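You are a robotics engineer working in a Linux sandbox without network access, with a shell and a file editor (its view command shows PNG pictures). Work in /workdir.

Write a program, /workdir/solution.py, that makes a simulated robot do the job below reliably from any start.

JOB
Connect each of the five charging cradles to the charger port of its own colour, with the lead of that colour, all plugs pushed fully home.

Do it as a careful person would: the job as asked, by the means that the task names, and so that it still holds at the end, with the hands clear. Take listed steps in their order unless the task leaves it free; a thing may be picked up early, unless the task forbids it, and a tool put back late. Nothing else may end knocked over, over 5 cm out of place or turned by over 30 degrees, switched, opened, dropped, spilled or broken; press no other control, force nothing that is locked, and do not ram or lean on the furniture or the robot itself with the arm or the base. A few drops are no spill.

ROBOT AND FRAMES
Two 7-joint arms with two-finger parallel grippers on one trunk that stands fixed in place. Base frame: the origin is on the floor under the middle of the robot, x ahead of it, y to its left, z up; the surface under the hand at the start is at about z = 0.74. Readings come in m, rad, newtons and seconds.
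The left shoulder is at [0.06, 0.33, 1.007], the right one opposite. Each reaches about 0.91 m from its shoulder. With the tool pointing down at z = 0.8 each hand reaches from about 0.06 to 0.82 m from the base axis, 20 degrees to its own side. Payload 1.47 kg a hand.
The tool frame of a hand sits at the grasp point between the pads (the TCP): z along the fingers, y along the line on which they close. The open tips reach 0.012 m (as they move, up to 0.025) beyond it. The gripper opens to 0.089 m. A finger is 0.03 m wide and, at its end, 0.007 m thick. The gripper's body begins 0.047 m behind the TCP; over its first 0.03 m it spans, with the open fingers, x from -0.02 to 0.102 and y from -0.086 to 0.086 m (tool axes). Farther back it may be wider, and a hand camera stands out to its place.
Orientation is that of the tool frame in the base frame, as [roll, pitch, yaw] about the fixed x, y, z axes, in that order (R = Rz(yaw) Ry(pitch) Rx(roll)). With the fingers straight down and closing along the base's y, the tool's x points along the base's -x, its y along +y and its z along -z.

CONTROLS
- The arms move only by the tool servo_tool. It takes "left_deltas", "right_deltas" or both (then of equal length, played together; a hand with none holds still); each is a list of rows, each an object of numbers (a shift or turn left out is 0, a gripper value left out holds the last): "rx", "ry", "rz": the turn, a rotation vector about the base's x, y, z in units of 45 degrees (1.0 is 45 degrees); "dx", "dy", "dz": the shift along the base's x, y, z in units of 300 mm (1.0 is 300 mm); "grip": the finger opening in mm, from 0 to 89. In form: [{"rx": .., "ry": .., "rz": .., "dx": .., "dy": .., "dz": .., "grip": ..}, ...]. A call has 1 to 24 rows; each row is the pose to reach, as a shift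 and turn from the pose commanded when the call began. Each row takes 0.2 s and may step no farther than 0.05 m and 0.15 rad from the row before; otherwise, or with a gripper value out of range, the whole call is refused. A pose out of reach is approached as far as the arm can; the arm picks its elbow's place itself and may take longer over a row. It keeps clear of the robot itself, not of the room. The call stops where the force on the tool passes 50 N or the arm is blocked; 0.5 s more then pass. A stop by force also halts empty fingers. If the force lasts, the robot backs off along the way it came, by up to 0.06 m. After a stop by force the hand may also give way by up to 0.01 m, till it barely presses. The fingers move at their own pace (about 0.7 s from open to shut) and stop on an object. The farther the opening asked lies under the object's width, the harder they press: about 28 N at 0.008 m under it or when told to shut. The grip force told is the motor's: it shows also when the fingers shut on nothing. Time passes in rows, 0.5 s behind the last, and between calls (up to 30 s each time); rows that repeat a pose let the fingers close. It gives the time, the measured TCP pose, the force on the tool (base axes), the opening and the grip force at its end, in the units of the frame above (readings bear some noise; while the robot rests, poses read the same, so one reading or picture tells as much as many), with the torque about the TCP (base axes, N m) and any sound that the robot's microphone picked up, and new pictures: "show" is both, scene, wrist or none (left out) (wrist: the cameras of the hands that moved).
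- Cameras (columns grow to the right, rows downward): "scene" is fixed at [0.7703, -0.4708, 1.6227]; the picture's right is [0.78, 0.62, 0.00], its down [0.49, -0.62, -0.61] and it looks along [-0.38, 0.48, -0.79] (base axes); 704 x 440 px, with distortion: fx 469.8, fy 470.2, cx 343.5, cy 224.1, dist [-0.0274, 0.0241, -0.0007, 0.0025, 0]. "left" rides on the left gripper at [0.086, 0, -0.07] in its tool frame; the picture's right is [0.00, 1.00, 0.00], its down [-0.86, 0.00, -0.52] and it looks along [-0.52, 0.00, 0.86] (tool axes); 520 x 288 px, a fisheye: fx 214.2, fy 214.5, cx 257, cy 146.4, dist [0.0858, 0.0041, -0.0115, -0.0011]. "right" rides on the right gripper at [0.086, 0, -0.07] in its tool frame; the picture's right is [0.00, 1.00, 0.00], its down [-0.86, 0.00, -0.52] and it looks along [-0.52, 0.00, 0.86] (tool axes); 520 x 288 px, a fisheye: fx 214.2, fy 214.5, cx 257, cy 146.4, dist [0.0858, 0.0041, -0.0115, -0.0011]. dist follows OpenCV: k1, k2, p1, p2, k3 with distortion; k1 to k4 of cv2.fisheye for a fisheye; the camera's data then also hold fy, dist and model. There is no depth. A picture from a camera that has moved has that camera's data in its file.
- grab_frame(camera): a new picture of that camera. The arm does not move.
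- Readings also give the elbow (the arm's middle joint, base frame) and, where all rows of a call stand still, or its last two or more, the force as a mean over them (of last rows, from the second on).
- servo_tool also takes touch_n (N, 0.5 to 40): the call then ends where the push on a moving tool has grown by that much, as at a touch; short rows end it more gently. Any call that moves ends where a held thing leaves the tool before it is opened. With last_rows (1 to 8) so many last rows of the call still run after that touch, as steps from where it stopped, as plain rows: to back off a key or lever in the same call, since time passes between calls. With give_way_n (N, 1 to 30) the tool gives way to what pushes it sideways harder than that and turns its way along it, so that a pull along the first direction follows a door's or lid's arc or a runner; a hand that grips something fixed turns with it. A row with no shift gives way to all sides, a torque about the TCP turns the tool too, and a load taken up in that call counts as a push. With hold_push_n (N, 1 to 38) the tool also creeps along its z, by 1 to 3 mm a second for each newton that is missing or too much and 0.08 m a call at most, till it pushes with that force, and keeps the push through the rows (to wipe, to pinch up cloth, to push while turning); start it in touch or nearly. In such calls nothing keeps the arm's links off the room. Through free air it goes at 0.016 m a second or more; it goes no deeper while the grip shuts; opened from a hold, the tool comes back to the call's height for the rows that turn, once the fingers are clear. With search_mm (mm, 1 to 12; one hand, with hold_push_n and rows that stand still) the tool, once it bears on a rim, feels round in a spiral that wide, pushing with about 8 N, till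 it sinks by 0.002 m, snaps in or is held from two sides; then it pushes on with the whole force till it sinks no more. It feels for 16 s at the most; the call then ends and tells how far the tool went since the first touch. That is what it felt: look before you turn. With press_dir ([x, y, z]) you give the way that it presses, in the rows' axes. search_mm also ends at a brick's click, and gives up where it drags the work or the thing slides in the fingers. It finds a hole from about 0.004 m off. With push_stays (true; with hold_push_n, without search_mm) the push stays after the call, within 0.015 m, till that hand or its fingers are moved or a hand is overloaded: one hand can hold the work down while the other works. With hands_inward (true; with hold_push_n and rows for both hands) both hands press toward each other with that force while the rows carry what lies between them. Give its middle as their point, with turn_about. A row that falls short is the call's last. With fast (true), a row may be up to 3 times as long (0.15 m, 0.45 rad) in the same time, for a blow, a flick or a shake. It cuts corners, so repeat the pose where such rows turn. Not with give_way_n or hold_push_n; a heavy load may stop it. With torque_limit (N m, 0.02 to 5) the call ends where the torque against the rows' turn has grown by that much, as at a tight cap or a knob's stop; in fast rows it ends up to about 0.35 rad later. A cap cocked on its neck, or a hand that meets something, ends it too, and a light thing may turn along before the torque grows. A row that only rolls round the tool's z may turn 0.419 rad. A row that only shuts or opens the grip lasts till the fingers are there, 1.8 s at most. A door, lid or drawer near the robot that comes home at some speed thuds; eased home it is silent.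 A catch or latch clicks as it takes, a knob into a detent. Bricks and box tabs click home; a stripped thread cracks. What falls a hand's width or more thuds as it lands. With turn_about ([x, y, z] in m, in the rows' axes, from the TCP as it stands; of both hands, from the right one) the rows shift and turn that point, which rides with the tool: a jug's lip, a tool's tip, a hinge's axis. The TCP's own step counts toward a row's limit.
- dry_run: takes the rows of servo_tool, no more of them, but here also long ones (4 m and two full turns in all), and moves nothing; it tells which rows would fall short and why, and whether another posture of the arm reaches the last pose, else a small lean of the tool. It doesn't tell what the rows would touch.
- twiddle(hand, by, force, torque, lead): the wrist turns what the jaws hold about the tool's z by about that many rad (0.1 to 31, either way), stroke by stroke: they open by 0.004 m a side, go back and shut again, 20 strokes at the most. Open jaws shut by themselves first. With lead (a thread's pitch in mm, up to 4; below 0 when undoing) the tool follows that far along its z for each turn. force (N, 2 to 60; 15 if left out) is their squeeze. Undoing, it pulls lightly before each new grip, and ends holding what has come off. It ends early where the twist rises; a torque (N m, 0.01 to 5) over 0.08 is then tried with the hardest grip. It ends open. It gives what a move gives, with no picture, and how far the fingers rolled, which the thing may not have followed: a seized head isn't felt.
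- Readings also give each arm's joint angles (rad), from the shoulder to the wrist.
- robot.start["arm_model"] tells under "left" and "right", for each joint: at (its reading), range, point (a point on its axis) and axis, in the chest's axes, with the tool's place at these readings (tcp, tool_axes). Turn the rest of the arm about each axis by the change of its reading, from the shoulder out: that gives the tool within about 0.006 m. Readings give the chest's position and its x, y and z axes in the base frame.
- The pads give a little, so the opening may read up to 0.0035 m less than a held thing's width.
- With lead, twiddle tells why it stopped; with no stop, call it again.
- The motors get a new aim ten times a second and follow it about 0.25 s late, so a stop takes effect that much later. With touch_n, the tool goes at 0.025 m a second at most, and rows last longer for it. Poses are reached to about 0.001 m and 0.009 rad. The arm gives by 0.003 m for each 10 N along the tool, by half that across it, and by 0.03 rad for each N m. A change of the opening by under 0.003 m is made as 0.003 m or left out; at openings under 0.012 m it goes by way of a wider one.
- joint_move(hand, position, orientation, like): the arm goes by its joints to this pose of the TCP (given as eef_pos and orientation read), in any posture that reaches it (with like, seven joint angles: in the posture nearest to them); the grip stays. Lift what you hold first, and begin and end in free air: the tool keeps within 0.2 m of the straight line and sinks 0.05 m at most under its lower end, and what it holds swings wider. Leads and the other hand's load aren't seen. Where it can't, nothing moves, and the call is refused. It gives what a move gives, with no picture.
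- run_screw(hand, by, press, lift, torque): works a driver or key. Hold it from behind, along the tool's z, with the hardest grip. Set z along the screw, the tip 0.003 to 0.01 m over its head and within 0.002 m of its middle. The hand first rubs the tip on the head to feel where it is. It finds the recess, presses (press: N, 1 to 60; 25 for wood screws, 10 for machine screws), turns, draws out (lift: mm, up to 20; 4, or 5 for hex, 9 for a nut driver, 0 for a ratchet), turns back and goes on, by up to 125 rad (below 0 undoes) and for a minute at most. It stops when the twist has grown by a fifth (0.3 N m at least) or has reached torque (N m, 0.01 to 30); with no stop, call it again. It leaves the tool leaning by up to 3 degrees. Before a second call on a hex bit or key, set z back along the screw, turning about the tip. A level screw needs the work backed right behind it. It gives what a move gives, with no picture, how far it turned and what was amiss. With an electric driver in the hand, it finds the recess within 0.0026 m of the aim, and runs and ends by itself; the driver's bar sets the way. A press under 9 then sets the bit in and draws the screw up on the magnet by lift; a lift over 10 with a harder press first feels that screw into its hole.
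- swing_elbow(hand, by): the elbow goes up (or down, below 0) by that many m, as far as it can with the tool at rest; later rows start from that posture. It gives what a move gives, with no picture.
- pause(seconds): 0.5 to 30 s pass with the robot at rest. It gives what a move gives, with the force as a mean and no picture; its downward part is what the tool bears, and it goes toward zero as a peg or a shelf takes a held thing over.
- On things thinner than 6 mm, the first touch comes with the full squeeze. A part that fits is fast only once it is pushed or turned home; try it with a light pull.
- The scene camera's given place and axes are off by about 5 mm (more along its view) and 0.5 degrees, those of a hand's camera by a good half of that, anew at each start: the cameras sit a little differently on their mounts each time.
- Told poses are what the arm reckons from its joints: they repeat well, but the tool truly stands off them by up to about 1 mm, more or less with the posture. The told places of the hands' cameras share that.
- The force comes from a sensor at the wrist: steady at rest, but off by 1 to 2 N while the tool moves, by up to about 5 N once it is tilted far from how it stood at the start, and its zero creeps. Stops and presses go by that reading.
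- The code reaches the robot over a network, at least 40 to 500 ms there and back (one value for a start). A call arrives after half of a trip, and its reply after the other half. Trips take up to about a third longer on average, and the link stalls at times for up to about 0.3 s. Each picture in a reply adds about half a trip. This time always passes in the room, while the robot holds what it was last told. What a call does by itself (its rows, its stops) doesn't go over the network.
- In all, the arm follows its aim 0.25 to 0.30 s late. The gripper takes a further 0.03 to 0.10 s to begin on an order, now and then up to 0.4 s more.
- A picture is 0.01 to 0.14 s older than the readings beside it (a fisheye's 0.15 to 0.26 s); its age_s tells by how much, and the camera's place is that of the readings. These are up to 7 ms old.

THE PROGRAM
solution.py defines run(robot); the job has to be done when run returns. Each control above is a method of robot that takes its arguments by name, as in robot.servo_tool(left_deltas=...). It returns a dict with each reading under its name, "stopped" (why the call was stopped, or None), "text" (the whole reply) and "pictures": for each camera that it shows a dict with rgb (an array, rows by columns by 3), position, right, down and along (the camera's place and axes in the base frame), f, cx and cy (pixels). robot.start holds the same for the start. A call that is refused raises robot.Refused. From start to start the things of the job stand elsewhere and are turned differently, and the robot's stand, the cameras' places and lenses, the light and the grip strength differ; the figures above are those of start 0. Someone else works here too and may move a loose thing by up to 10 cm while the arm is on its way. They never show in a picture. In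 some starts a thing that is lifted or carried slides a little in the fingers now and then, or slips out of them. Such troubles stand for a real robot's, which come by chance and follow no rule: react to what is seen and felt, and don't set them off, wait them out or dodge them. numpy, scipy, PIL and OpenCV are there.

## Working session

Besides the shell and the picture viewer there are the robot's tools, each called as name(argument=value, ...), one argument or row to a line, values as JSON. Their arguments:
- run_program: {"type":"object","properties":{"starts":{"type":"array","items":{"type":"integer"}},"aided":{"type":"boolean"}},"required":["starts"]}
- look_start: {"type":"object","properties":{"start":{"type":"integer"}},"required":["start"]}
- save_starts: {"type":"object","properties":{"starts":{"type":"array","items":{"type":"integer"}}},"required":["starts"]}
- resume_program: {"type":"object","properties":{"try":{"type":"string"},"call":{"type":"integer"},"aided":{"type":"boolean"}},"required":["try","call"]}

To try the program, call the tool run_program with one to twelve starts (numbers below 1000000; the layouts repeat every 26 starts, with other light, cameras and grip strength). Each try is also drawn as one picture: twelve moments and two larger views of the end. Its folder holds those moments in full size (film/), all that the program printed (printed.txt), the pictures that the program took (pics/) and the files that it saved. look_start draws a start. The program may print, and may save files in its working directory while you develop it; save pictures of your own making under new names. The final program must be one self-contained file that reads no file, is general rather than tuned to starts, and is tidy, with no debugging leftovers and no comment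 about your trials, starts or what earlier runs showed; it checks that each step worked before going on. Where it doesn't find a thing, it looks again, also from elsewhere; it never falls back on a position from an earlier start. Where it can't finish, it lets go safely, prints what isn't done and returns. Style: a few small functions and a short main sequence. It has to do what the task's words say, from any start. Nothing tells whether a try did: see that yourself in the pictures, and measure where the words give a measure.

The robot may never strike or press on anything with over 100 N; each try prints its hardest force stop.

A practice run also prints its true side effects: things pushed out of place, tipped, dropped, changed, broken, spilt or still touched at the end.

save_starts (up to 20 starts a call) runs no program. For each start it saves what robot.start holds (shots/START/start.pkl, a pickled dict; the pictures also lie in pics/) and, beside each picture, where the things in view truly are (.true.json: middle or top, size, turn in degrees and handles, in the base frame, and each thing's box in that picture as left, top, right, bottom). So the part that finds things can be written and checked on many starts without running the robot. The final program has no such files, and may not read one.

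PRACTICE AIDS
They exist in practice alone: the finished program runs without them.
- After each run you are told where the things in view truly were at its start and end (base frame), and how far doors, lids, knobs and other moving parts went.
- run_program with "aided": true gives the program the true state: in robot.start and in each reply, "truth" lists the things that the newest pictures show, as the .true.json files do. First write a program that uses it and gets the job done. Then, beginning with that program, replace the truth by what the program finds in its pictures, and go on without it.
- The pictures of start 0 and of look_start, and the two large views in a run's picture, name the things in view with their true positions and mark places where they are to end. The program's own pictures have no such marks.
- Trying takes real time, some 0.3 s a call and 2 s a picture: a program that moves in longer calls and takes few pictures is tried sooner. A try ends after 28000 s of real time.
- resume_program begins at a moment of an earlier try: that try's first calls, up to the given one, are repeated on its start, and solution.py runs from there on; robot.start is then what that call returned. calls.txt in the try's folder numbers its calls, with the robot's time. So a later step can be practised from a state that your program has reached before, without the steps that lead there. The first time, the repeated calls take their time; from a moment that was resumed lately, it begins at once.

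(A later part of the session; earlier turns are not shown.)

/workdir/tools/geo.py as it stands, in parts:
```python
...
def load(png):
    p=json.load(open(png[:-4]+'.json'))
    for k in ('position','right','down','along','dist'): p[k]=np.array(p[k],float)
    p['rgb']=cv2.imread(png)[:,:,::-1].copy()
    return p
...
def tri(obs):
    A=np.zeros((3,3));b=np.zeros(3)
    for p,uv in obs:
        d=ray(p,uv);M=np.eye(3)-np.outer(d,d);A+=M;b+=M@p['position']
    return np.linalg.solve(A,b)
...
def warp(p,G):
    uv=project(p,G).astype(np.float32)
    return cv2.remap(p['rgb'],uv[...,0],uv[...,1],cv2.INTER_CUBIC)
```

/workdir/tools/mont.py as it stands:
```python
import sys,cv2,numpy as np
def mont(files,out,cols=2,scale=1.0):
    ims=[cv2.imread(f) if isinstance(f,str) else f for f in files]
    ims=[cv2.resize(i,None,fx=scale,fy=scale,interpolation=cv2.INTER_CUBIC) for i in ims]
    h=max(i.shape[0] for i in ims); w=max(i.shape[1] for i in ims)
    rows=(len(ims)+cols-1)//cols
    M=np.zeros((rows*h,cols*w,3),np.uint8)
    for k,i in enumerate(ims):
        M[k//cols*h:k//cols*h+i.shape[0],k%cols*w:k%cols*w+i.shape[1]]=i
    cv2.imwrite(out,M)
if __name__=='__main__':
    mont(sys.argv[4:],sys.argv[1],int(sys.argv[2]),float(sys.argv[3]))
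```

run_program(
  starts=[0],
  aided=true,
)

```text
start 0: the program ran to its end; ended at 15 s after 12 calls; force stops 0; side effects: none; picture: runs/003_start0/film.png
truly, at the start (base frame, m): red lead middle [0.391, 0.233, 0.744]; red plug middle [0.507, 0.182, 0.746], turned -125.0 degrees; red plug middle [0.478, 0.143, 0.746], turned -124.0 degrees; blue lead middle [0.447, -0.294, 0.742]; blue plug middle [0.549, -0.221, 0.746], turned -65.0 degrees; blue plug middle [0.569, -0.265, 0.746], turned -65.0 degrees; green lead middle [0.435, 0.146, 0.743]; green plug middle [0.56, 0.125, 0.746], turned -109.0 degrees; green plug middle [0.54, 0.083, 0.746], turned -112.0 degrees; yellow lead middle [0.372, 0.307, 0.743]; yellow plug middle [0.472, 0.385, 0.746], turned -62.0 degrees; yellow plug middle [0.492, 0.341, 0.746], turned -65.0 degrees; black lead middle [0.474, 0.069, 0.743]; black plug middle [0.589, 0.021, 0.746], turned -122.0 degrees; black plug middle [0.563, -0.02, 0.746], turned -123.0 degrees; electric corkscrew middle [0.756, 0.21, 0.824], turned -90.0 degrees
truly, at the end (base frame, m): red lead middle [0.391, 0.233, 0.744]; red plug middle [0.507, 0.182, 0.746], turned -125.0 degrees; red plug middle [0.478, 0.143, 0.746], turned -124.0 degrees; blue lead middle [0.447, -0.294, 0.742]; blue plug middle [0.549, -0.221, 0.746], turned -65.0 degrees; blue plug middle [0.569, -0.265, 0.746], turned -65.0 degrees; green lead middle [0.435, 0.146, 0.743]; green plug middle [0.56, 0.125, 0.746], turned -109.0 degrees; green plug middle [0.54, 0.083, 0.746], turned -112.0 degrees; yellow lead middle [0.372, 0.307, 0.743]; yellow plug middle [0.472, 0.385, 0.746], turned -62.0 degrees; yellow plug middle [0.492, 0.341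, 0.746], turned -65.0 degrees; black lead middle [0.474, 0.069, 0.743]; black plug middle [0.589, 0.021, 0.746], turned -122.0 degrees; black plug middle [0.563, -0.02, 0.746], turned -123.0 degrees; electric corkscrew middle [0.756, 0.21, 0.824], turned -90.0 degrees
)', 'truth': [{'name': 'red lead', 'centre': [0.391, 0.233, 0.744], 'corners': [[0.332, 0.299, 0.745], [0.313, 0.268, 0.742], [0.461, 0.155, 0.747], [0.49, 0.194, 0.746]], 'top_z': 0.747}, {'name': 'red plug', 'centre': [0.507, 0.182, 0.746], 'size': [0.012, 0.012, 0.046], 'yaw': -125.0, 'tilt': 90, 'foot_top_z': [0.74, 0.752]}, {'name': 'red plug', 'centre': [0.478, 0.143, 0.746], 'size': [0.012, 0.012, 0.046], 'yaw': -124.0, 'tilt': 88, 'foot_top_z': [0.74, 0.753]}, {'name': 'blue lead', 'centre': [0.447, -0.294, 0.742], 'corners': [[0.53, -0.23, 0.746], [0.36, -0.313, 0.742], [0.378, -0.345, 0.742], [0.55, -0.273, 0.746]], 'top_z': 0.746}, {'name': 'blue plug', 'centre': [0.549, -0.221, 0.746], 'size': [0.012, 0.012, 0.046], 'yaw': -65.0, 'tilt': 90, 'foot_top_z': [0.74, 0.752]}, {'name': 'blue plug', 'centre': [0.569, -0.265, 0.746], 'size': [0.012, 0.012, 0.046], 'yaw': -65.0, 'tilt': 90, 'foot_top_z': [0.74, 0.752]}, {'name': 'green lead', 'centre': [0.435, 0.146, 0.743], 'corners': [[0.363, 0.193, 0.742], [0.351, 0.162, 0.742], [0.521, 0.09, 0.746], [0.541, 0.132, 0.746]], 'top_z': 0.746}, {'name': 'green plug', 'centre': [0.56, 0.125, 0.746], 'size': [0.012, 0.012, 0.046], 'yaw': -109.0, 'tilt': 90, 'foot_top_z': [0.74, 0.752]}, {'name': 'green plug', 'centre': [0.54, 0.083, 0.746], 'size': [0.012, 0.012, 0.046], 'yaw': -112.0, 'tilt': 90, 'foot_top_z': [0.74, 0.752]}, {'name': 'yellow lead', 'centre': [0.372, 0.307, 0.743], 'corners': [[0.454, 0.375, 0.746], [0.29, 0.286, 0.743], [0.302, 0.253, 0.746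], [0.473, 0.332, 0.746]], 'top_z': 0.746}, {'name': 'yellow plug', 'centre': [0.472, 0.385, 0.746], 'size': [0.012, 0.012, 0.046], 'yaw': -62.0, 'tilt': 90, 'foot_top_z': [0.74, 0.752]}, {'name': 'yellow plug', 'centre': [0.492, 0.341, 0.746], 'size': [0.012, 0.012, 0.046], 'yaw': -65.0, 'tilt': 90, 'foot_top_z': [0.74, 0.752]}, {'name': 'black lead', 'centre': [0.474, 0.069, 0.743], 'corners': [[0.417, 0.133, 0.745], [0.397, 0.103, 0.745], [0.546, -0.009, 0.746], [0.571, 0.032, 0.746]], 'top_z': 0.746}, {'name': 'black plug', 'centre': [0.589, 0.021, 0.746], 'size': [0.012, 0.012, 0.046], 'yaw': -122.0, 'tilt': 90, 'foot_top_z': [0.74, 0.752]}, {'name': 'black plug', 'centre': [0.563, -0.02, 0.746], 'size': [0.012, 0.012, 0.046], 'yaw': -123.0, 'tilt': 90, 'foot_top_z': [0.74, 0.752]}, {'name': 'electric corkscrew', 'centre': [0.756, 0.21, 0.824], 'size': [0.034, 0.034, 0.145], 'yaw': -90.0, 'tilt': 0, 'foot_top_z': [0.752, 0.897]}], 'pictures': {}}
```

```bash
cd /workdir; ls -R runs/003_start0 | head -70; cut -c1-900 runs/003_start0/printed.txt; cat runs/003_start0/calls.txt | cut -c1-200
```

```text
runs/003_start0:
calls.txt
film
film.png
pics
printed.txt
solution.py

runs/003_start0/film:
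00_0s.png
01_0s.png
02_6s.png
03_6s.png
04_6s.png
05_6s.png
06_10s.png
07_10s.png
08_10s.png
09_10s.png
10_15s.png
11_15s.png

runs/003_start0/pics:
000_left.json
000_left.png
000_right.json
000_right.png
000_scene.json
000_scene.png
001_left.json
001_left.png
002_left.json
002_left.png
003_left.json
003_left.png
004_left.json
004_left.png
006_left.json
006_left.png
007_left.json
007_left.png
008_left.json
008_left.png
008_scene.json
008_scene.png
009_left.json
009_left.png
010_left.json
010_left.png
011_left.json
011_left.png
012_right.json
012_right.png
/workdir/runs/003_start0 ['.link', 'solution.py', 'printed.txt', 'pics'] True
MOVE left [0.55 0.21 0.88] -> [0.5497, 0.2098, 0.8796] [-3.142, -0.002, -3.141] [-0.3, -0.4, 0.1] 0.0887 None 1.6 wall 1.0
clock: 1.6
left_eef_pos: [0.5497, 0.2098, 0.8796]
left_orientation: [-3.142, -0.002, -3.141]
left_force: [-0.3, -0.4, 0.1]
left_ft_torque: [0.06, -0.04, 0.0]
left_width: 0.0887
left_gripper_force: 0.0
left_joint angles: [0.634, 0.234, -0.414, 2.037, 0.119, 0.897, -2.986]
left_elbow: [0.1651, 0.279, 1.2809]
right_eef_pos: [0.4473, -0.1193, 1.0388]
right_orientation: [-3.141, 0.0, 3.142]
right_force: [-0.1, -0.3, 0.1]
right_ft_torque: [0.05, -0.01, 0.0]
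right_width: 0.0887
right_gripper_force: 0.2
right_joint angles: [0.726, -0.133, -0.213, 1.976, -0.03, 1.293, -2.618]
right_elbow: [0.0761, -0.33, 1.3041]
left joints allow a turn about the tool's z of: [0.0, -6.283]
chest position: [-0.0001, -0.0004, 1.0069]
chest axes: [[1.0, -0.0001, 0.0], [0.0001, 1.0, 0.0], [0.0, 0.0, 1.0]]
dict_keys(['stopped', 'text', 'clock', 'left_eef_pos', 'left_orientation', 'left_force', 'left_ft_torque', 'left_width', 'left_gripper_force', 'left_joint angles', 'left_elbow', 'right_eef_pos', 'right_orientation', 'right_force', 'right_ft_torque', 'right_width', 'right_gripper_force', 'right_joint angles', 'right_elbow', "left joints allow a turn about the tool's z of", 'chest position', 'chest axes', 'truth', 'pictures'])
[{'name': 'red lead', 'centre': [0.391, 0.233, 0.744], 'corners': [[0.332, 0.299, 0.745], [0.313, 0.268, 0.742], [0.461, 0.155, 0.747], [0.49, 0.194, 0.746]], 'top_z': 0.747}, {'name': 'red plug', 'centre': [0.507, 0.182, 0.746], 'size': [0.012, 0.012, 0.046], 'yaw': -125.0, 'tilt': 90, 'foot_top_z': [0.74, 0.752]}, {'name': 'red plug', 'centre': [0.478, 0.143, 0.746], 'size': [0.012, 0.012, 0.046], 'yaw': -124.0, 'tilt': 88, 'foot_top_z': [0.74, 0.753]}, {'name': 'blue lead', 'centre': [0.447, -0.294, 0.742], 'corners': [[0.53, -0.23, 0.746], [0.36, -0.313, 0.742], [0.378, -0.345, 0.742], [0.55, -0.273, 0.746]], 'top_z': 0.746}, {'name': 'blue plug', 'centre': [0.549, -0.221, 0.746], 'size': [0.012, 0.012, 0.046], 'yaw': -65.0, 'tilt': 90, 'foot_top_z': [0.74, 0.752]}, {'name': 'blue plug', 'centre': [0.569, -0.265, 0.746], 'size': [0.012, 0.012, 0.046], 'yaw': -65.0, 'tilt': 90, 'foot_
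MOVE left [0.6  0.21 0.82] -> [0.5997, 0.211, 0.82] [-3.142, -0.002, -3.141] [0.1, -0.1, 0.1] 0.0887 None 3.0 wall 0.9
MOVE left [0.625 0.21  0.785] -> [0.6253, 0.209, 0.7843] [-3.142, -0.002, -3.141] [0.5, -0.3, 0.5] 0.0887 None 4.2 wall 0.8
MOVE left [0.625 0.26  0.785] -> [0.625, 0.2603, 0.7863] [-3.138, 0.007, -3.14] [0.1, -0.1, 0.0] 0.0887 None 5.5 wall 0.8
MOVE left [0.625 0.35  0.785] -> [0.6248, 0.3499, 0.7849] [3.138, 0.0, 3.14] [-0.1, -0.5, 0.5] 0.0887 None 7.0 wall 1.0
MOVE left [0.6  0.1  0.82] -> [0.5997, 0.0989, 0.8199] [3.138, 0.002, 3.14] [-0.2, -0.2, 0.0] 0.0887 None 9.1 wall 1.1
MOVE left [0.625 0.08  0.785] -> [0.6256, 0.0812, 0.7845] [-3.14, -0.007, 3.14] [0.0, 0.0, -0.3] 0.0887 None 10.5 wall 1.3
MOVE left [0.625 0.03  0.785] -> [0.6249, 0.0294, 0.7851] [-3.138, 0.007, -3.14] [-0.1, -0.2, 0.6] 0.0887 None 11.9 wall 0.8
MOVE left [0.55  0.125 0.8  ] -> [0.5498, 0.1255, 0.8004] [-3.141, 0.0, 3.141] [0.0, -0.2, 0.2] 0.0397 None 13.4 wall 0.8
MOVE left [0.5  0.18 0.8 ] -> [0.5002, 0.1801, 0.7995] [-3.141, 0.0, 3.141] [0.2, 0.1, 0.2] 0.0255 None 14.8 wall 0.8
dict_keys(['stopped', 'text', 'taken', 'truth', 'pictures']) taken
{'stopped': None, 'text': 'left hand would fall short: row 3, 4 (row 3: the arm is stretched; short by 0.131 m and 0.0 rad; no clear posture reaches the last pose from here)', 'left hand would fall short': 'row 3, 4 (row 3: the arm is stretched; short by 0.131 m and 0.0 rad; no clear posture reaches the last pose from here)', 'truth': [{'name': 'red lead', 'centre': [0.391, 0.233, 0.744], 'corners': [[0.332, 0.299, 0.745], [0.313, 0.268, 0.742], [0.461, 0.155, 0.747], [0.49, 0.194, 0.746]], 'top_z': 0.747}, {'name': 'red plug', 'centre': [0.507, 0.182, 0.746], 'size': [0.012, 0.012, 0.046], 'yaw': -125.0, 'tilt': 90, 'foot_top_z': [0.74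, 0.752]}, {'name': 'red plug', 'centre': [0.478, 0.143, 0.746], 'size': [0.012, 0.012, 0.046], 'yaw': -124.0, 'tilt': 88, 'foot_top_z': [0.74, 0.753]}, {'name': 'blue lead', 'centre': [0.447, -0.294, 0.742], 'corners': [[0.53, -0.23, 0.746], [0.36, -0.313
1 1.6 s servo_tool
2 3.0 s servo_tool
3 4.2 s servo_tool
4 5.5 s servo_tool
5 7.0 s servo_tool
6 9.1 s servo_tool
7 10.5 s servo_tool
8 11.9 s servo_tool
9 13.4 s servo_tool
10 14.8 s servo_tool
11 15.0 s grab_frame
12 15.2 s dry_run
```

```bash
cd /workdir; python3 tools/mont.py v/c.png 2 1.9 runs/003_start0/pics/{001,002,003,004,007,008,010,011}_left.png
```

```text
(no output)
```

View /workdir/v/c.png

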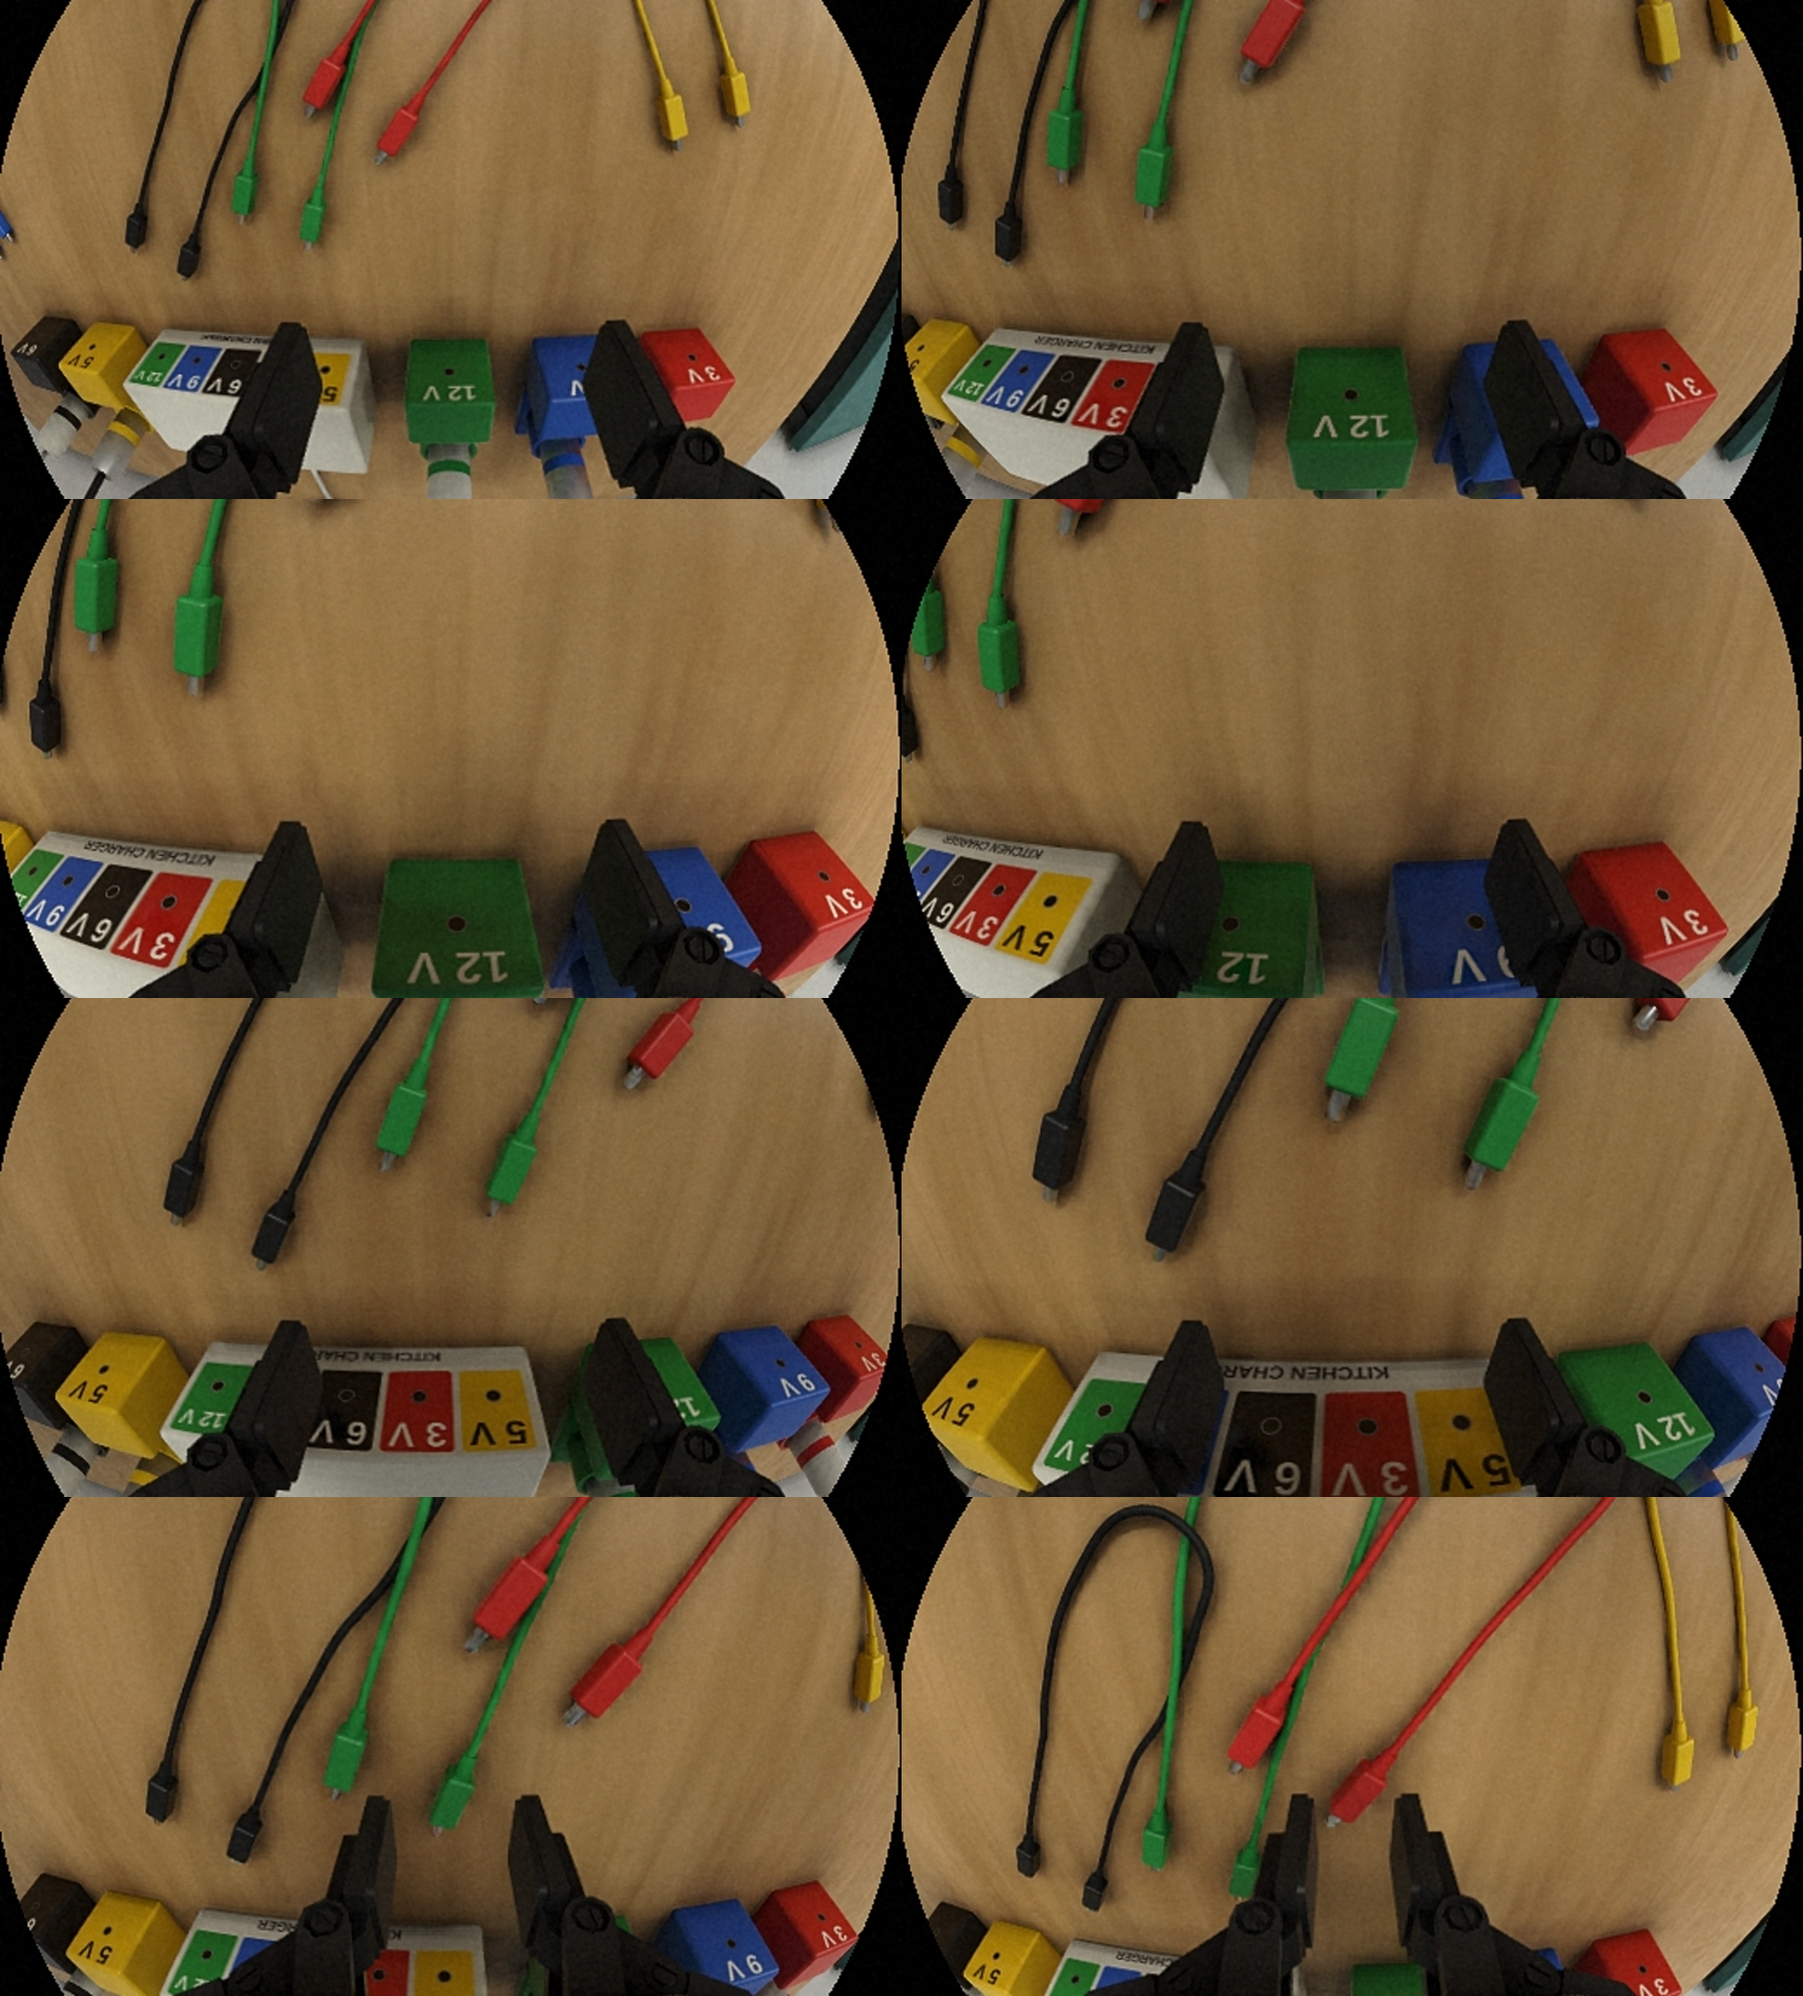

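```bash
cd /workdir; python3 - <<'E'
import sys; sys.path.insert(0,'tools')
from geo import *
from mont import mont
P={i:load(f'runs/003_start0/pics/{i:03d}_left.png') for i in (1,2,3,4,6,7,8,9,10,11)}
s=1821/1976*1.9
def uv(k,x,y): return np.array([(x-(k%2)*910.5)/s,(y-(k//2)*504)/s])-0.5+0.5/s
print(tri([(P[1],uv(0,453,376)),(P[2],uv(1,1364,398)),(P[3],uv(2,460,933)),(P[4],uv(3,1242,933)),(P[8],uv(5,1661,1411))]))
print(tri([(P[2],uv(1,1130,386)),(P[3],uv(2,170,911)),(P[7],uv(4,423,1410)),(P[8],uv(5,1381,1441))]))
print(tri([(P[4],uv(3,1061,910)),(P[7],uv(4,498,1410)),(P[8],uv(5,1476,1437))]))
print(tri([(P[2],uv(1,1001,370)),(P[7],uv(4,218,1406)),(P[8],uv(5,1116,1424))]))
ys=np.arange(0.26,-0.06,-0.0002); zs=np.arange(0.83,0.735,-0.0002)
G=np.stack(np.broadcast_arrays(0.665,ys[None,:],zs[:,None]),-1)
mont([warp(P[i],G)[:,:,::-1] for i in (3,7,8,9)],'v/a.png',1,1)
xs=np.arange(0.62,0.44,-0.0002); ys=np.arange(0.22,-0.05,-0.0002)
G=np.stack(np.broadcast_arrays(xs[:,None],ys[None,:],0.752),-1)
mont([warp(P[i],G)[:,:,::-1] for i in (10,8)],'v/b.png',1,1)
E
```

```text
[0.66357312 0.21225892 0.77488098]
[0.66373312 0.08687273 0.77507631]
[0.66597619 0.12363195 0.77489469]
[ 0.6751662  -0.03112534  0.77058441]
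```

View /workdir/v/a.png

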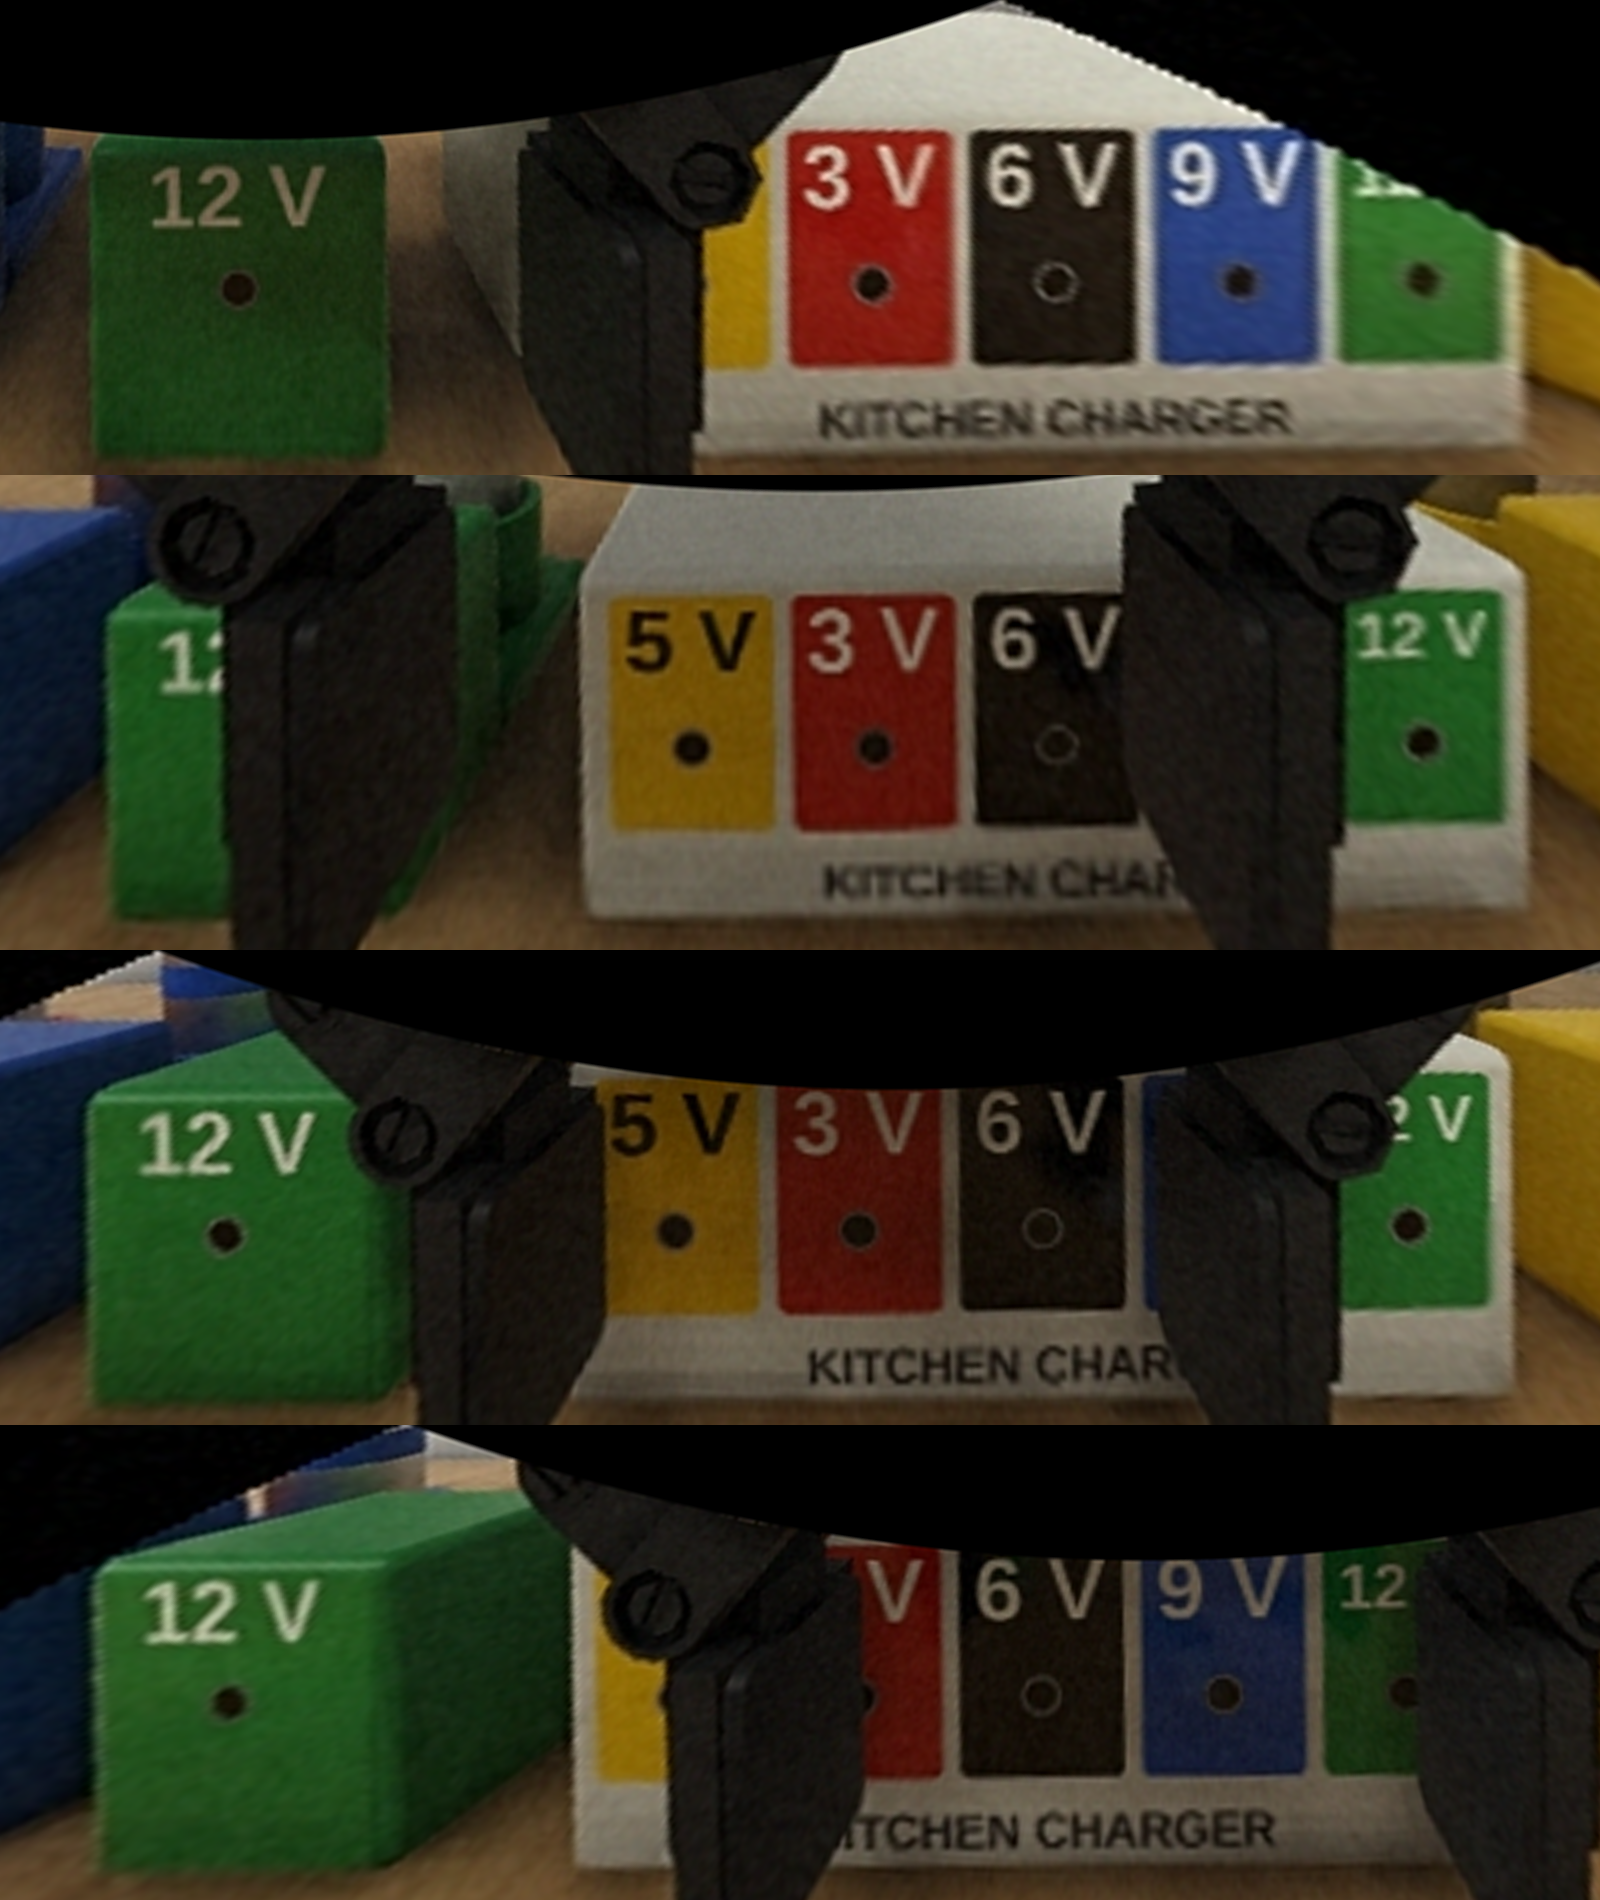

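View /workdir/v/b.png

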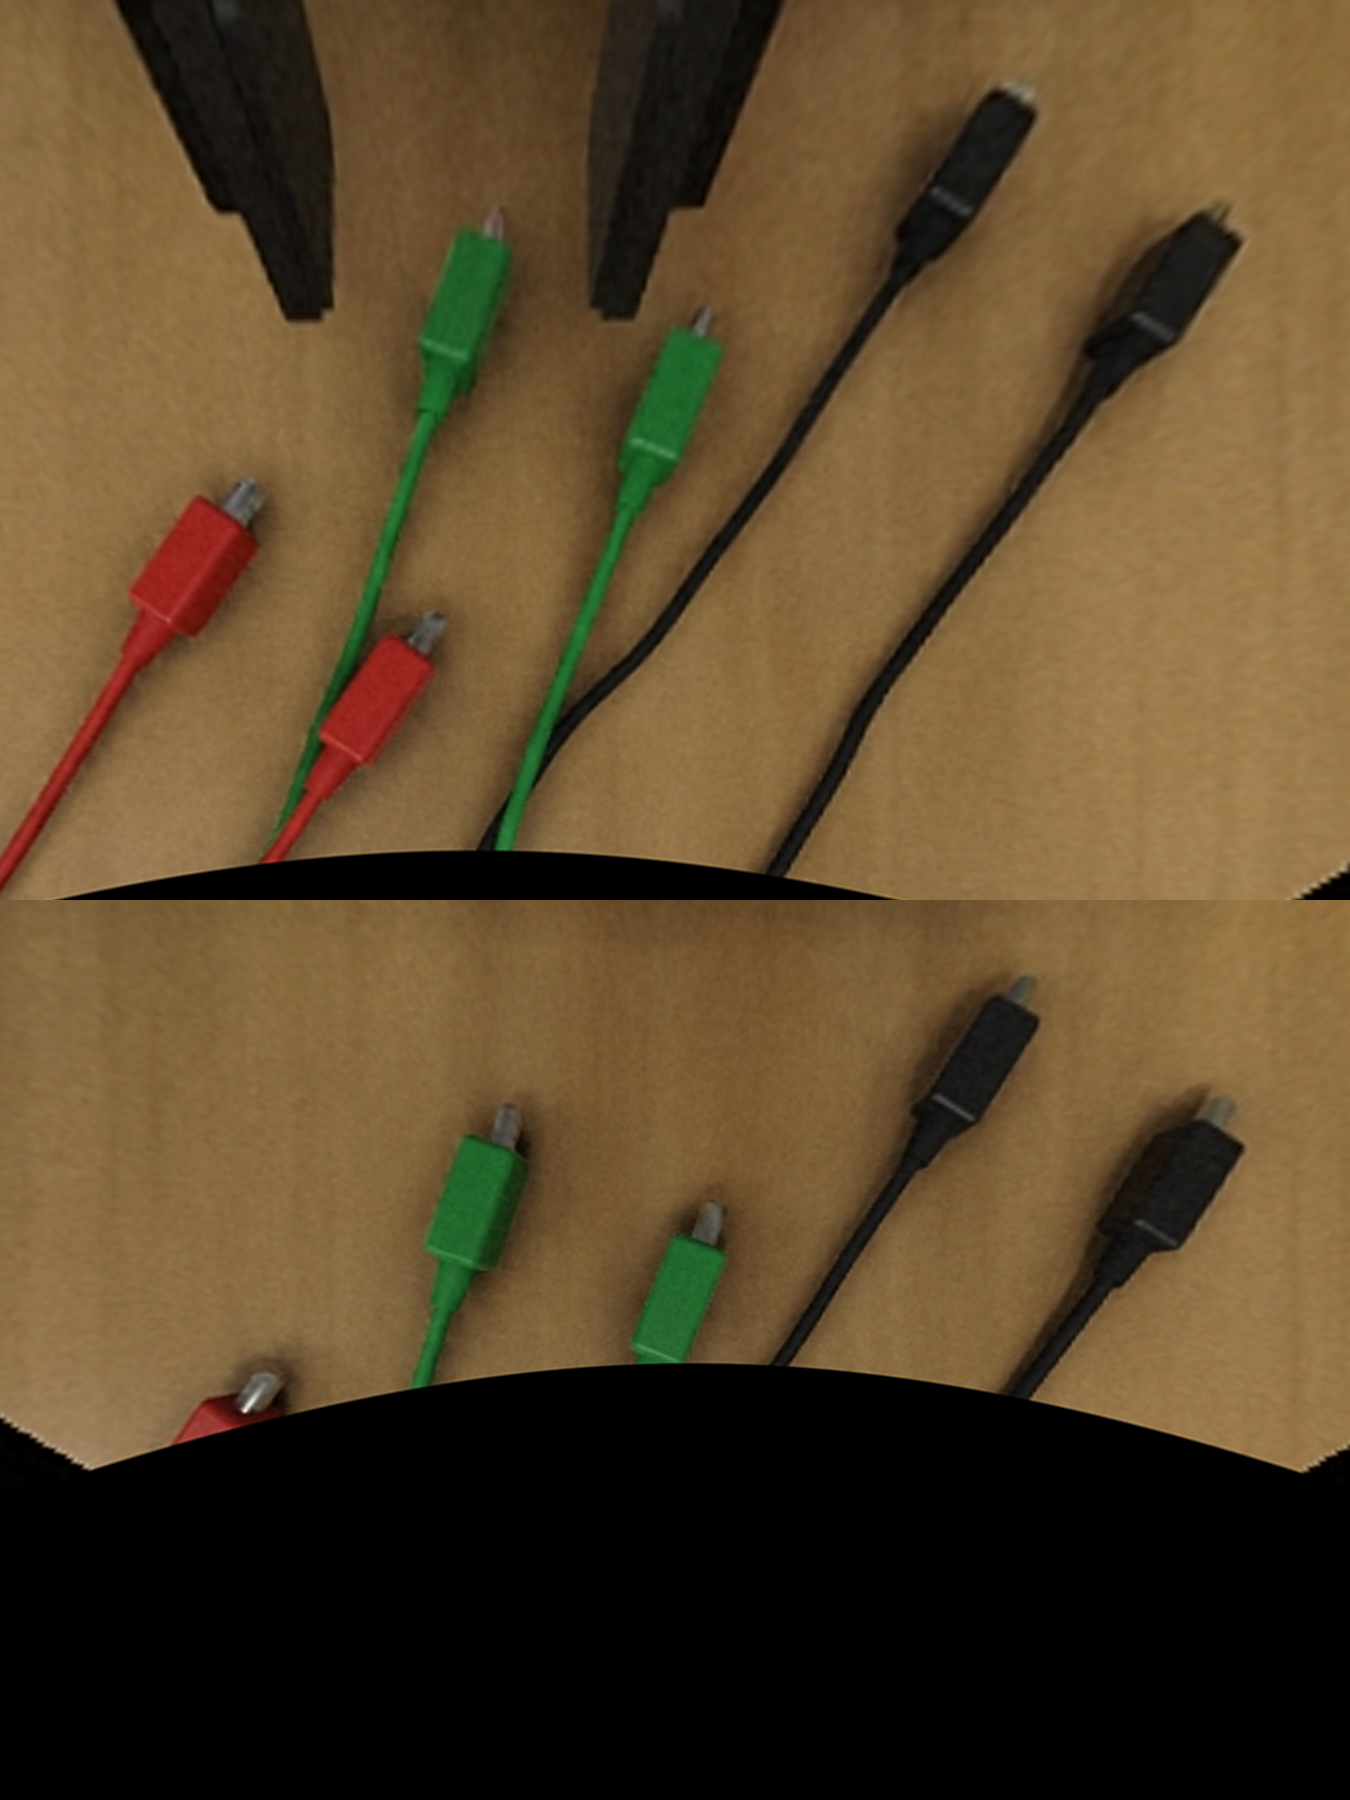

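```bash
cd /workdir; cat > tools/lib.py <<'E'
import numpy as np, time
from scipy.spatial.transform import Rotation as Rot
DOWN=np.diag([-1.,1,-1])
def ori(yaw=0,tilt=0): return Rot.from_euler('z',yaw).as_matrix()@Rot.from_euler('y',-tilt).as_matrix()@DOWN
class B:
    def __init__(s,robot): s.robot=robot; s.r=robot.start; s.truth=robot.start.get('truth')
    def pose(s,h):
        r=s.r; return np.array(r[h+'_eef_pos']),Rot.from_euler('xyz',r[h+'_orientation']).as_matrix()
    def log(s,h,tag,r,t):
        s.r=r; s.truth=r.get('truth',s.truth)
        extra=[l for l in r['text'].split('\n') if not l.startswith(('clock','left_','right_','chest','left joints','right joints'))]
        print(tag,h,'->',r[h+'_eef_pos'],r[h+'_orientation'],'F',r[h+'_force'],'T',r[h+'_ft_torque'],'w',r[h+'_width'],r[h+'_gripper_force'],r['stopped'],r['clock'],'wall %.1f'%(time.time()-t),extra)
        return r
    def rel(s,h,d=(0,0,0),w=(0,0,0),grip=None,step=0.045,hold=0,**kw):
        d=np.array(d,float);w=np.array(w,float)
        n=int(max(1,np.ceil(np.linalg.norm(d)/step),np.ceil(np.linalg.norm(w)/0.14)))
        rows=[]
        for i in range(1,n+1):
            a=d*i/n/0.3;b=w*i/n/(np.pi/4)
            row=dict(dx=a[0],dy=a[1],dz=a[2],rx=b[0],ry=b[1],rz=b[2])
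            if grip is not None: row['grip']=grip
            rows.append({k:float(v) for k,v in row.items()})
        rows+=[rows[-1]]*hold
        t=time.time()
        return s.log(h,'REL %s %s'%(np.round(d,4),{k:v for k,v in kw.items() if k!='show'}),s.robot.servo_tool(**{h+'_deltas':rows},**kw),t)
    def move(s,h,p,R=DOWN,**kw):
        p0,R0=s.pose(h); print('   goal',np.round(p,4))
        return s.rel(h,np.array(p)-p0,Rot.from_matrix(R@R0.T).as_rotvec(),**kw)
    def pause(s,h,t=0.5):
        t0=time.time(); return s.log(h,'PAUSE',s.robot.pause(seconds=t),t0)
    def look(s,c):
        r=s.robot.grab_frame(camera=c); s.truth=r.get('truth',s.truth); return r['pictures'][c]
    def plugs(s,c): return [(np.array(t['centre']),t['yaw']+90,t['tilt']) for t in s.truth if t['name']==c+' plug']
E
cat > solution.py <<'E'
import sys; sys.path.insert(0,'/workdir/tools')
from lib import *
def run(robot):
    b=B(robot); h='left'
    b.move(h,[0.60,0.21,0.82],grip=24)
    b.look(h); b.pause(h); b.look(h); b.pause(h,2); b.look(h)
    b.move(h,[0.60,0.26,0.82]);b.look(h); b.pause(h); b.look(h)
    b.move(h,[0.60,0.21,0.82]);b.look(h); b.pause(h); b.look(h)
    b.move(h,[0.60,0.21,0.775])
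    b.rel(h,[0,0,-0.02],touch_n=3,step=0.002)
    b.pause(h)
    b.rel(h,[0,0,0.03])
    c,yaw,_=max(b.plugs('green'),key=lambda p:p[0][1]); yaw=np.radians(yaw); u=np.array([np.cos(yaw),np.sin(yaw),0])
    g=c-0.005*u
    b.move(h,[g[0],g[1],0.80],ori(yaw),show='wrist',hold=1)
    b.move(h,[g[0],g[1],0.7675],ori(yaw),show='wrist',hold=1,step=0.01)
    b.rel(h,grip=0,show='wrist')
    b.move(h,[g[0],g[1],0.7965],ori(yaw),show='both',hold=1,step=0.01)
    print(b.plugs('green'))
    b.move(h,[0.62,0.21,0.7965],show='both',hold=1,step=0.02)
    print(b.plugs('green'))
    b.move(h,[0.632,0.21,0.7965],show='wrist',hold=1,step=0.02)
    print(b.plugs('green'))
    for i in range(10):
        b.rel(h,[0.002,0,0],touch_n=25,hold=2,show='wrist'); print(b.plugs('green'))
        if b.r['stopped'] or b.r['left_force'][0]<-20: break
    b.rel(h,grip=24,show='wrist')
    b.rel(h,[-0.01,0,0.04],show='both')
    print(b.plugs('green'))
E
```

```text
(no output)
```

run_program(
  starts=[0],
  aided=true,
)

```text
start 0: the program ran to its end; ended at 43 s after 36 calls; force stops 0; side effects: none; picture: runs/004_start0/film.png
truly, at the start (base frame, m): red lead middle [0.391, 0.233, 0.744]; red plug middle [0.507, 0.182, 0.746], turned -125.0 degrees; red plug middle [0.478, 0.143, 0.746], turned -124.0 degrees; blue lead middle [0.447, -0.294, 0.742]; blue plug middle [0.549, -0.221, 0.746], turned -65.0 degrees; blue plug middle [0.569, -0.265, 0.746], turned -65.0 degrees; green lead middle [0.435, 0.146, 0.743]; green plug middle [0.56, 0.125, 0.746], turned -109.0 degrees; green plug middle [0.54, 0.083, 0.746], turned -112.0 degrees; yellow lead middle [0.372, 0.307, 0.743]; yellow plug middle [0.472, 0.385, 0.746], turned -62.0 degrees; yellow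 plug middle [0.492, 0.341, 0.746], turned -65.0 degrees; black lead middle [0.474, 0.069, 0.743]; black plug middle [0.589, 0.021, 0.746], turned -122.0 degrees; black plug middle [0.563, -0.02, 0.746], turned -123.0 degrees; electric corkscrew middle [0.756, 0.21, 0.824], turned -90.0 degrees
truly, at the end (base frame, m): red lead middle [0.392, 0.234, 0.744]; red plug middle [0.507, 0.182, 0.746], turned -125.0 degrees; red plug middle [0.479, 0.144, 0.746], turned -127.0 degrees; blue lead middle [0.447, -0.294, 0.742]; blue plug middle [0.549, -0.221, 0.746], turned -65.0 degrees; blue plug middle [0.569, -0.265, 0.746], turned -65.0 degrees; green lead middle [0.486, 0.176, 0.751]; green plug middle [0.65, 0.21, 0.776], turned -90.0 degrees; green plug middle [0.543, 0.08, 0.746], turned -107.0 degrees; yellow lead middle [0.372, 0.307, 0.743]; yellow plug middle [0.472, 0.385, 0.746], turned -62.0 degrees; yellow plug middle [0.492, 0.341, 0.746], turned -65.0 degrees; black lead middle [0.474, 0.07, 0.743]; black plug middle [0.589, 0.021, 0.746], turned -122.0 degrees; black plug middle [0.563, -0.02, 0.746], turned -123.0 degrees; electric corkscrew middle [0.756, 0.21, 0.824], turned -90.0 degrees
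[0.543, 0.08 , 0.746]), -17.0, 90)]
REL [0.002 0.    0.   ] {'touch_n': 25} left -> [0.6366, 0.2103, 0.7964] [3.142, -0.004, -3.14] F [-3.5, 0.2, 0.9] T [-0.02, -0.04, 0.01] w 0.0119 28.0 None 30.6 wall 1.3 []
[(array([0.642, 0.21 , 0.776]), 0.0, 90), (array([0.543, 0.08 , 0.746]), -17.0, 90)]
REL [0.002 0.    0.   ] {'touch_n': 25} left -> [0.6377, 0.2101, 0.7965] [3.142, -0.005, -3.14] F [-5.6, 0.9, 1.8] T [-0.04, 0.05, 0.03] w 0.0119 28.5 None 32.0 wall 1.3 []
[(array([0.643, 0.21 , 0.776]), 0.0, 90), (array([0.543, 0.08 , 0.746]), -17.0, 90)]
REL [0.002 0.    0.   ] {'touch_n': 25} left -> [0.6389, 0.2102, 0.7966] [3.142, -0.007, -3.14] F [-7.6, 0.9, 2.3] T [-0.01, 0.1, 0.04] w 0.0119 28.3 None 33.3 wall 1.4 []
[(array([0.644, 0.21 , 0.776]), 0.0, 90), (array([0.543, 0.08 , 0.746]), -17.0, 90)]
REL [0.002 0.    0.   ] {'touch_n': 25} left -> [0.6398, 0.2101, 0.7967] [3.141, -0.011, -3.14] F [-10.6, 1.0, 4.2] T [-0.01, 0.19, 0.03] w 0.0119 27.9 None 34.7 wall 1.4 []
[(array([0.645, 0.21 , 0.776]), 0.0, 90), (array([0.543, 0.08 , 0.746]), -17.0, 90)]
REL [0.002 0.    0.   ] {'touch_n': 25} left -> [0.6409, 0.2099, 0.7968] [3.14, -0.014, -3.14] F [-14.3, 1.6, 5.6] T [-0.01, 0.19, 0.05] w 0.0119 27.8 None 36.0 wall 1.4 []
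[(array([0.646, 0.21 , 0.776]), 0.0, 89), (array([0.543, 0.08 , 0.746]), -17.0, 90)]
REL [0.002 0.    0.   ] {'touch_n': 25} left -> [0.645, 0.2102, 0.7967] [3.141, -0.007, -3.142] F [-8.6, 0.4, 3.3] T [0.02, 0.01, 0.02] w 0.0119 27.2 None 37.4 wall 1.4 ['heard: snap']
[(array([0.65 , 0.21 , 0.776]), 0.0, 90), (array([0.543, 0.08 , 0.746]), -17.0, 90)]
REL [0.002 0.    0.   ] {'touch_n': 25} left -> [0.645, 0.2102, 0.7968] [-3.141, -0.01, 3.141] F [-13.3, 0.9, 5.4] T [0.03, 0.02, 0.04] w 0.0119 28.1 None 38.8 wall 1.1 []
[(array([0.65 , 0.21 , 0.776]), 0.0, 90), (array([0.543, 0.08 , 0.746]), -17.0, 90)]
REL [0.002 0.    0.   ] {'touch_n': 25} left -> [0.6451, 0.2102, 0.7968] [3.14, -0.014, -3.14] F [-16.8, 1.5, 6.9] T [0.05, 0.02, 0.04] w 0.0119 27.9 None 40.1 wall 1.1 []
[(array([0.65 , 0.21 , 0.776]), 0.0, 89), (array([0.543, 0.08 , 0.746]), -17.0, 90)]
REL [0. 0. 0.] {} left -> [0.645, 0.2103, 0.7968] [3.14, -0.012, -3.14] F [-0.3, 0.0, 0.1] T [-0.01, -0.05, 0.0] w 0.0241 0.1 None 41.7 wall 1.4 []
REL [-0.01  0.    0.04] {} left -> [0.6413, 0.2108, 0.8361] [3.141, 0.0, -3.14] F [0.1, 0.3, -0.6] T [-0.03, 0.04, 0.01] w 0.0241 0.1 None 42.6 wall 1.5 []
[(array([0.65 , 0.21 , 0.776]), 0.0, 90), (array([0.543, 0.08 , 0.746]), -17.0, 90)]
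```

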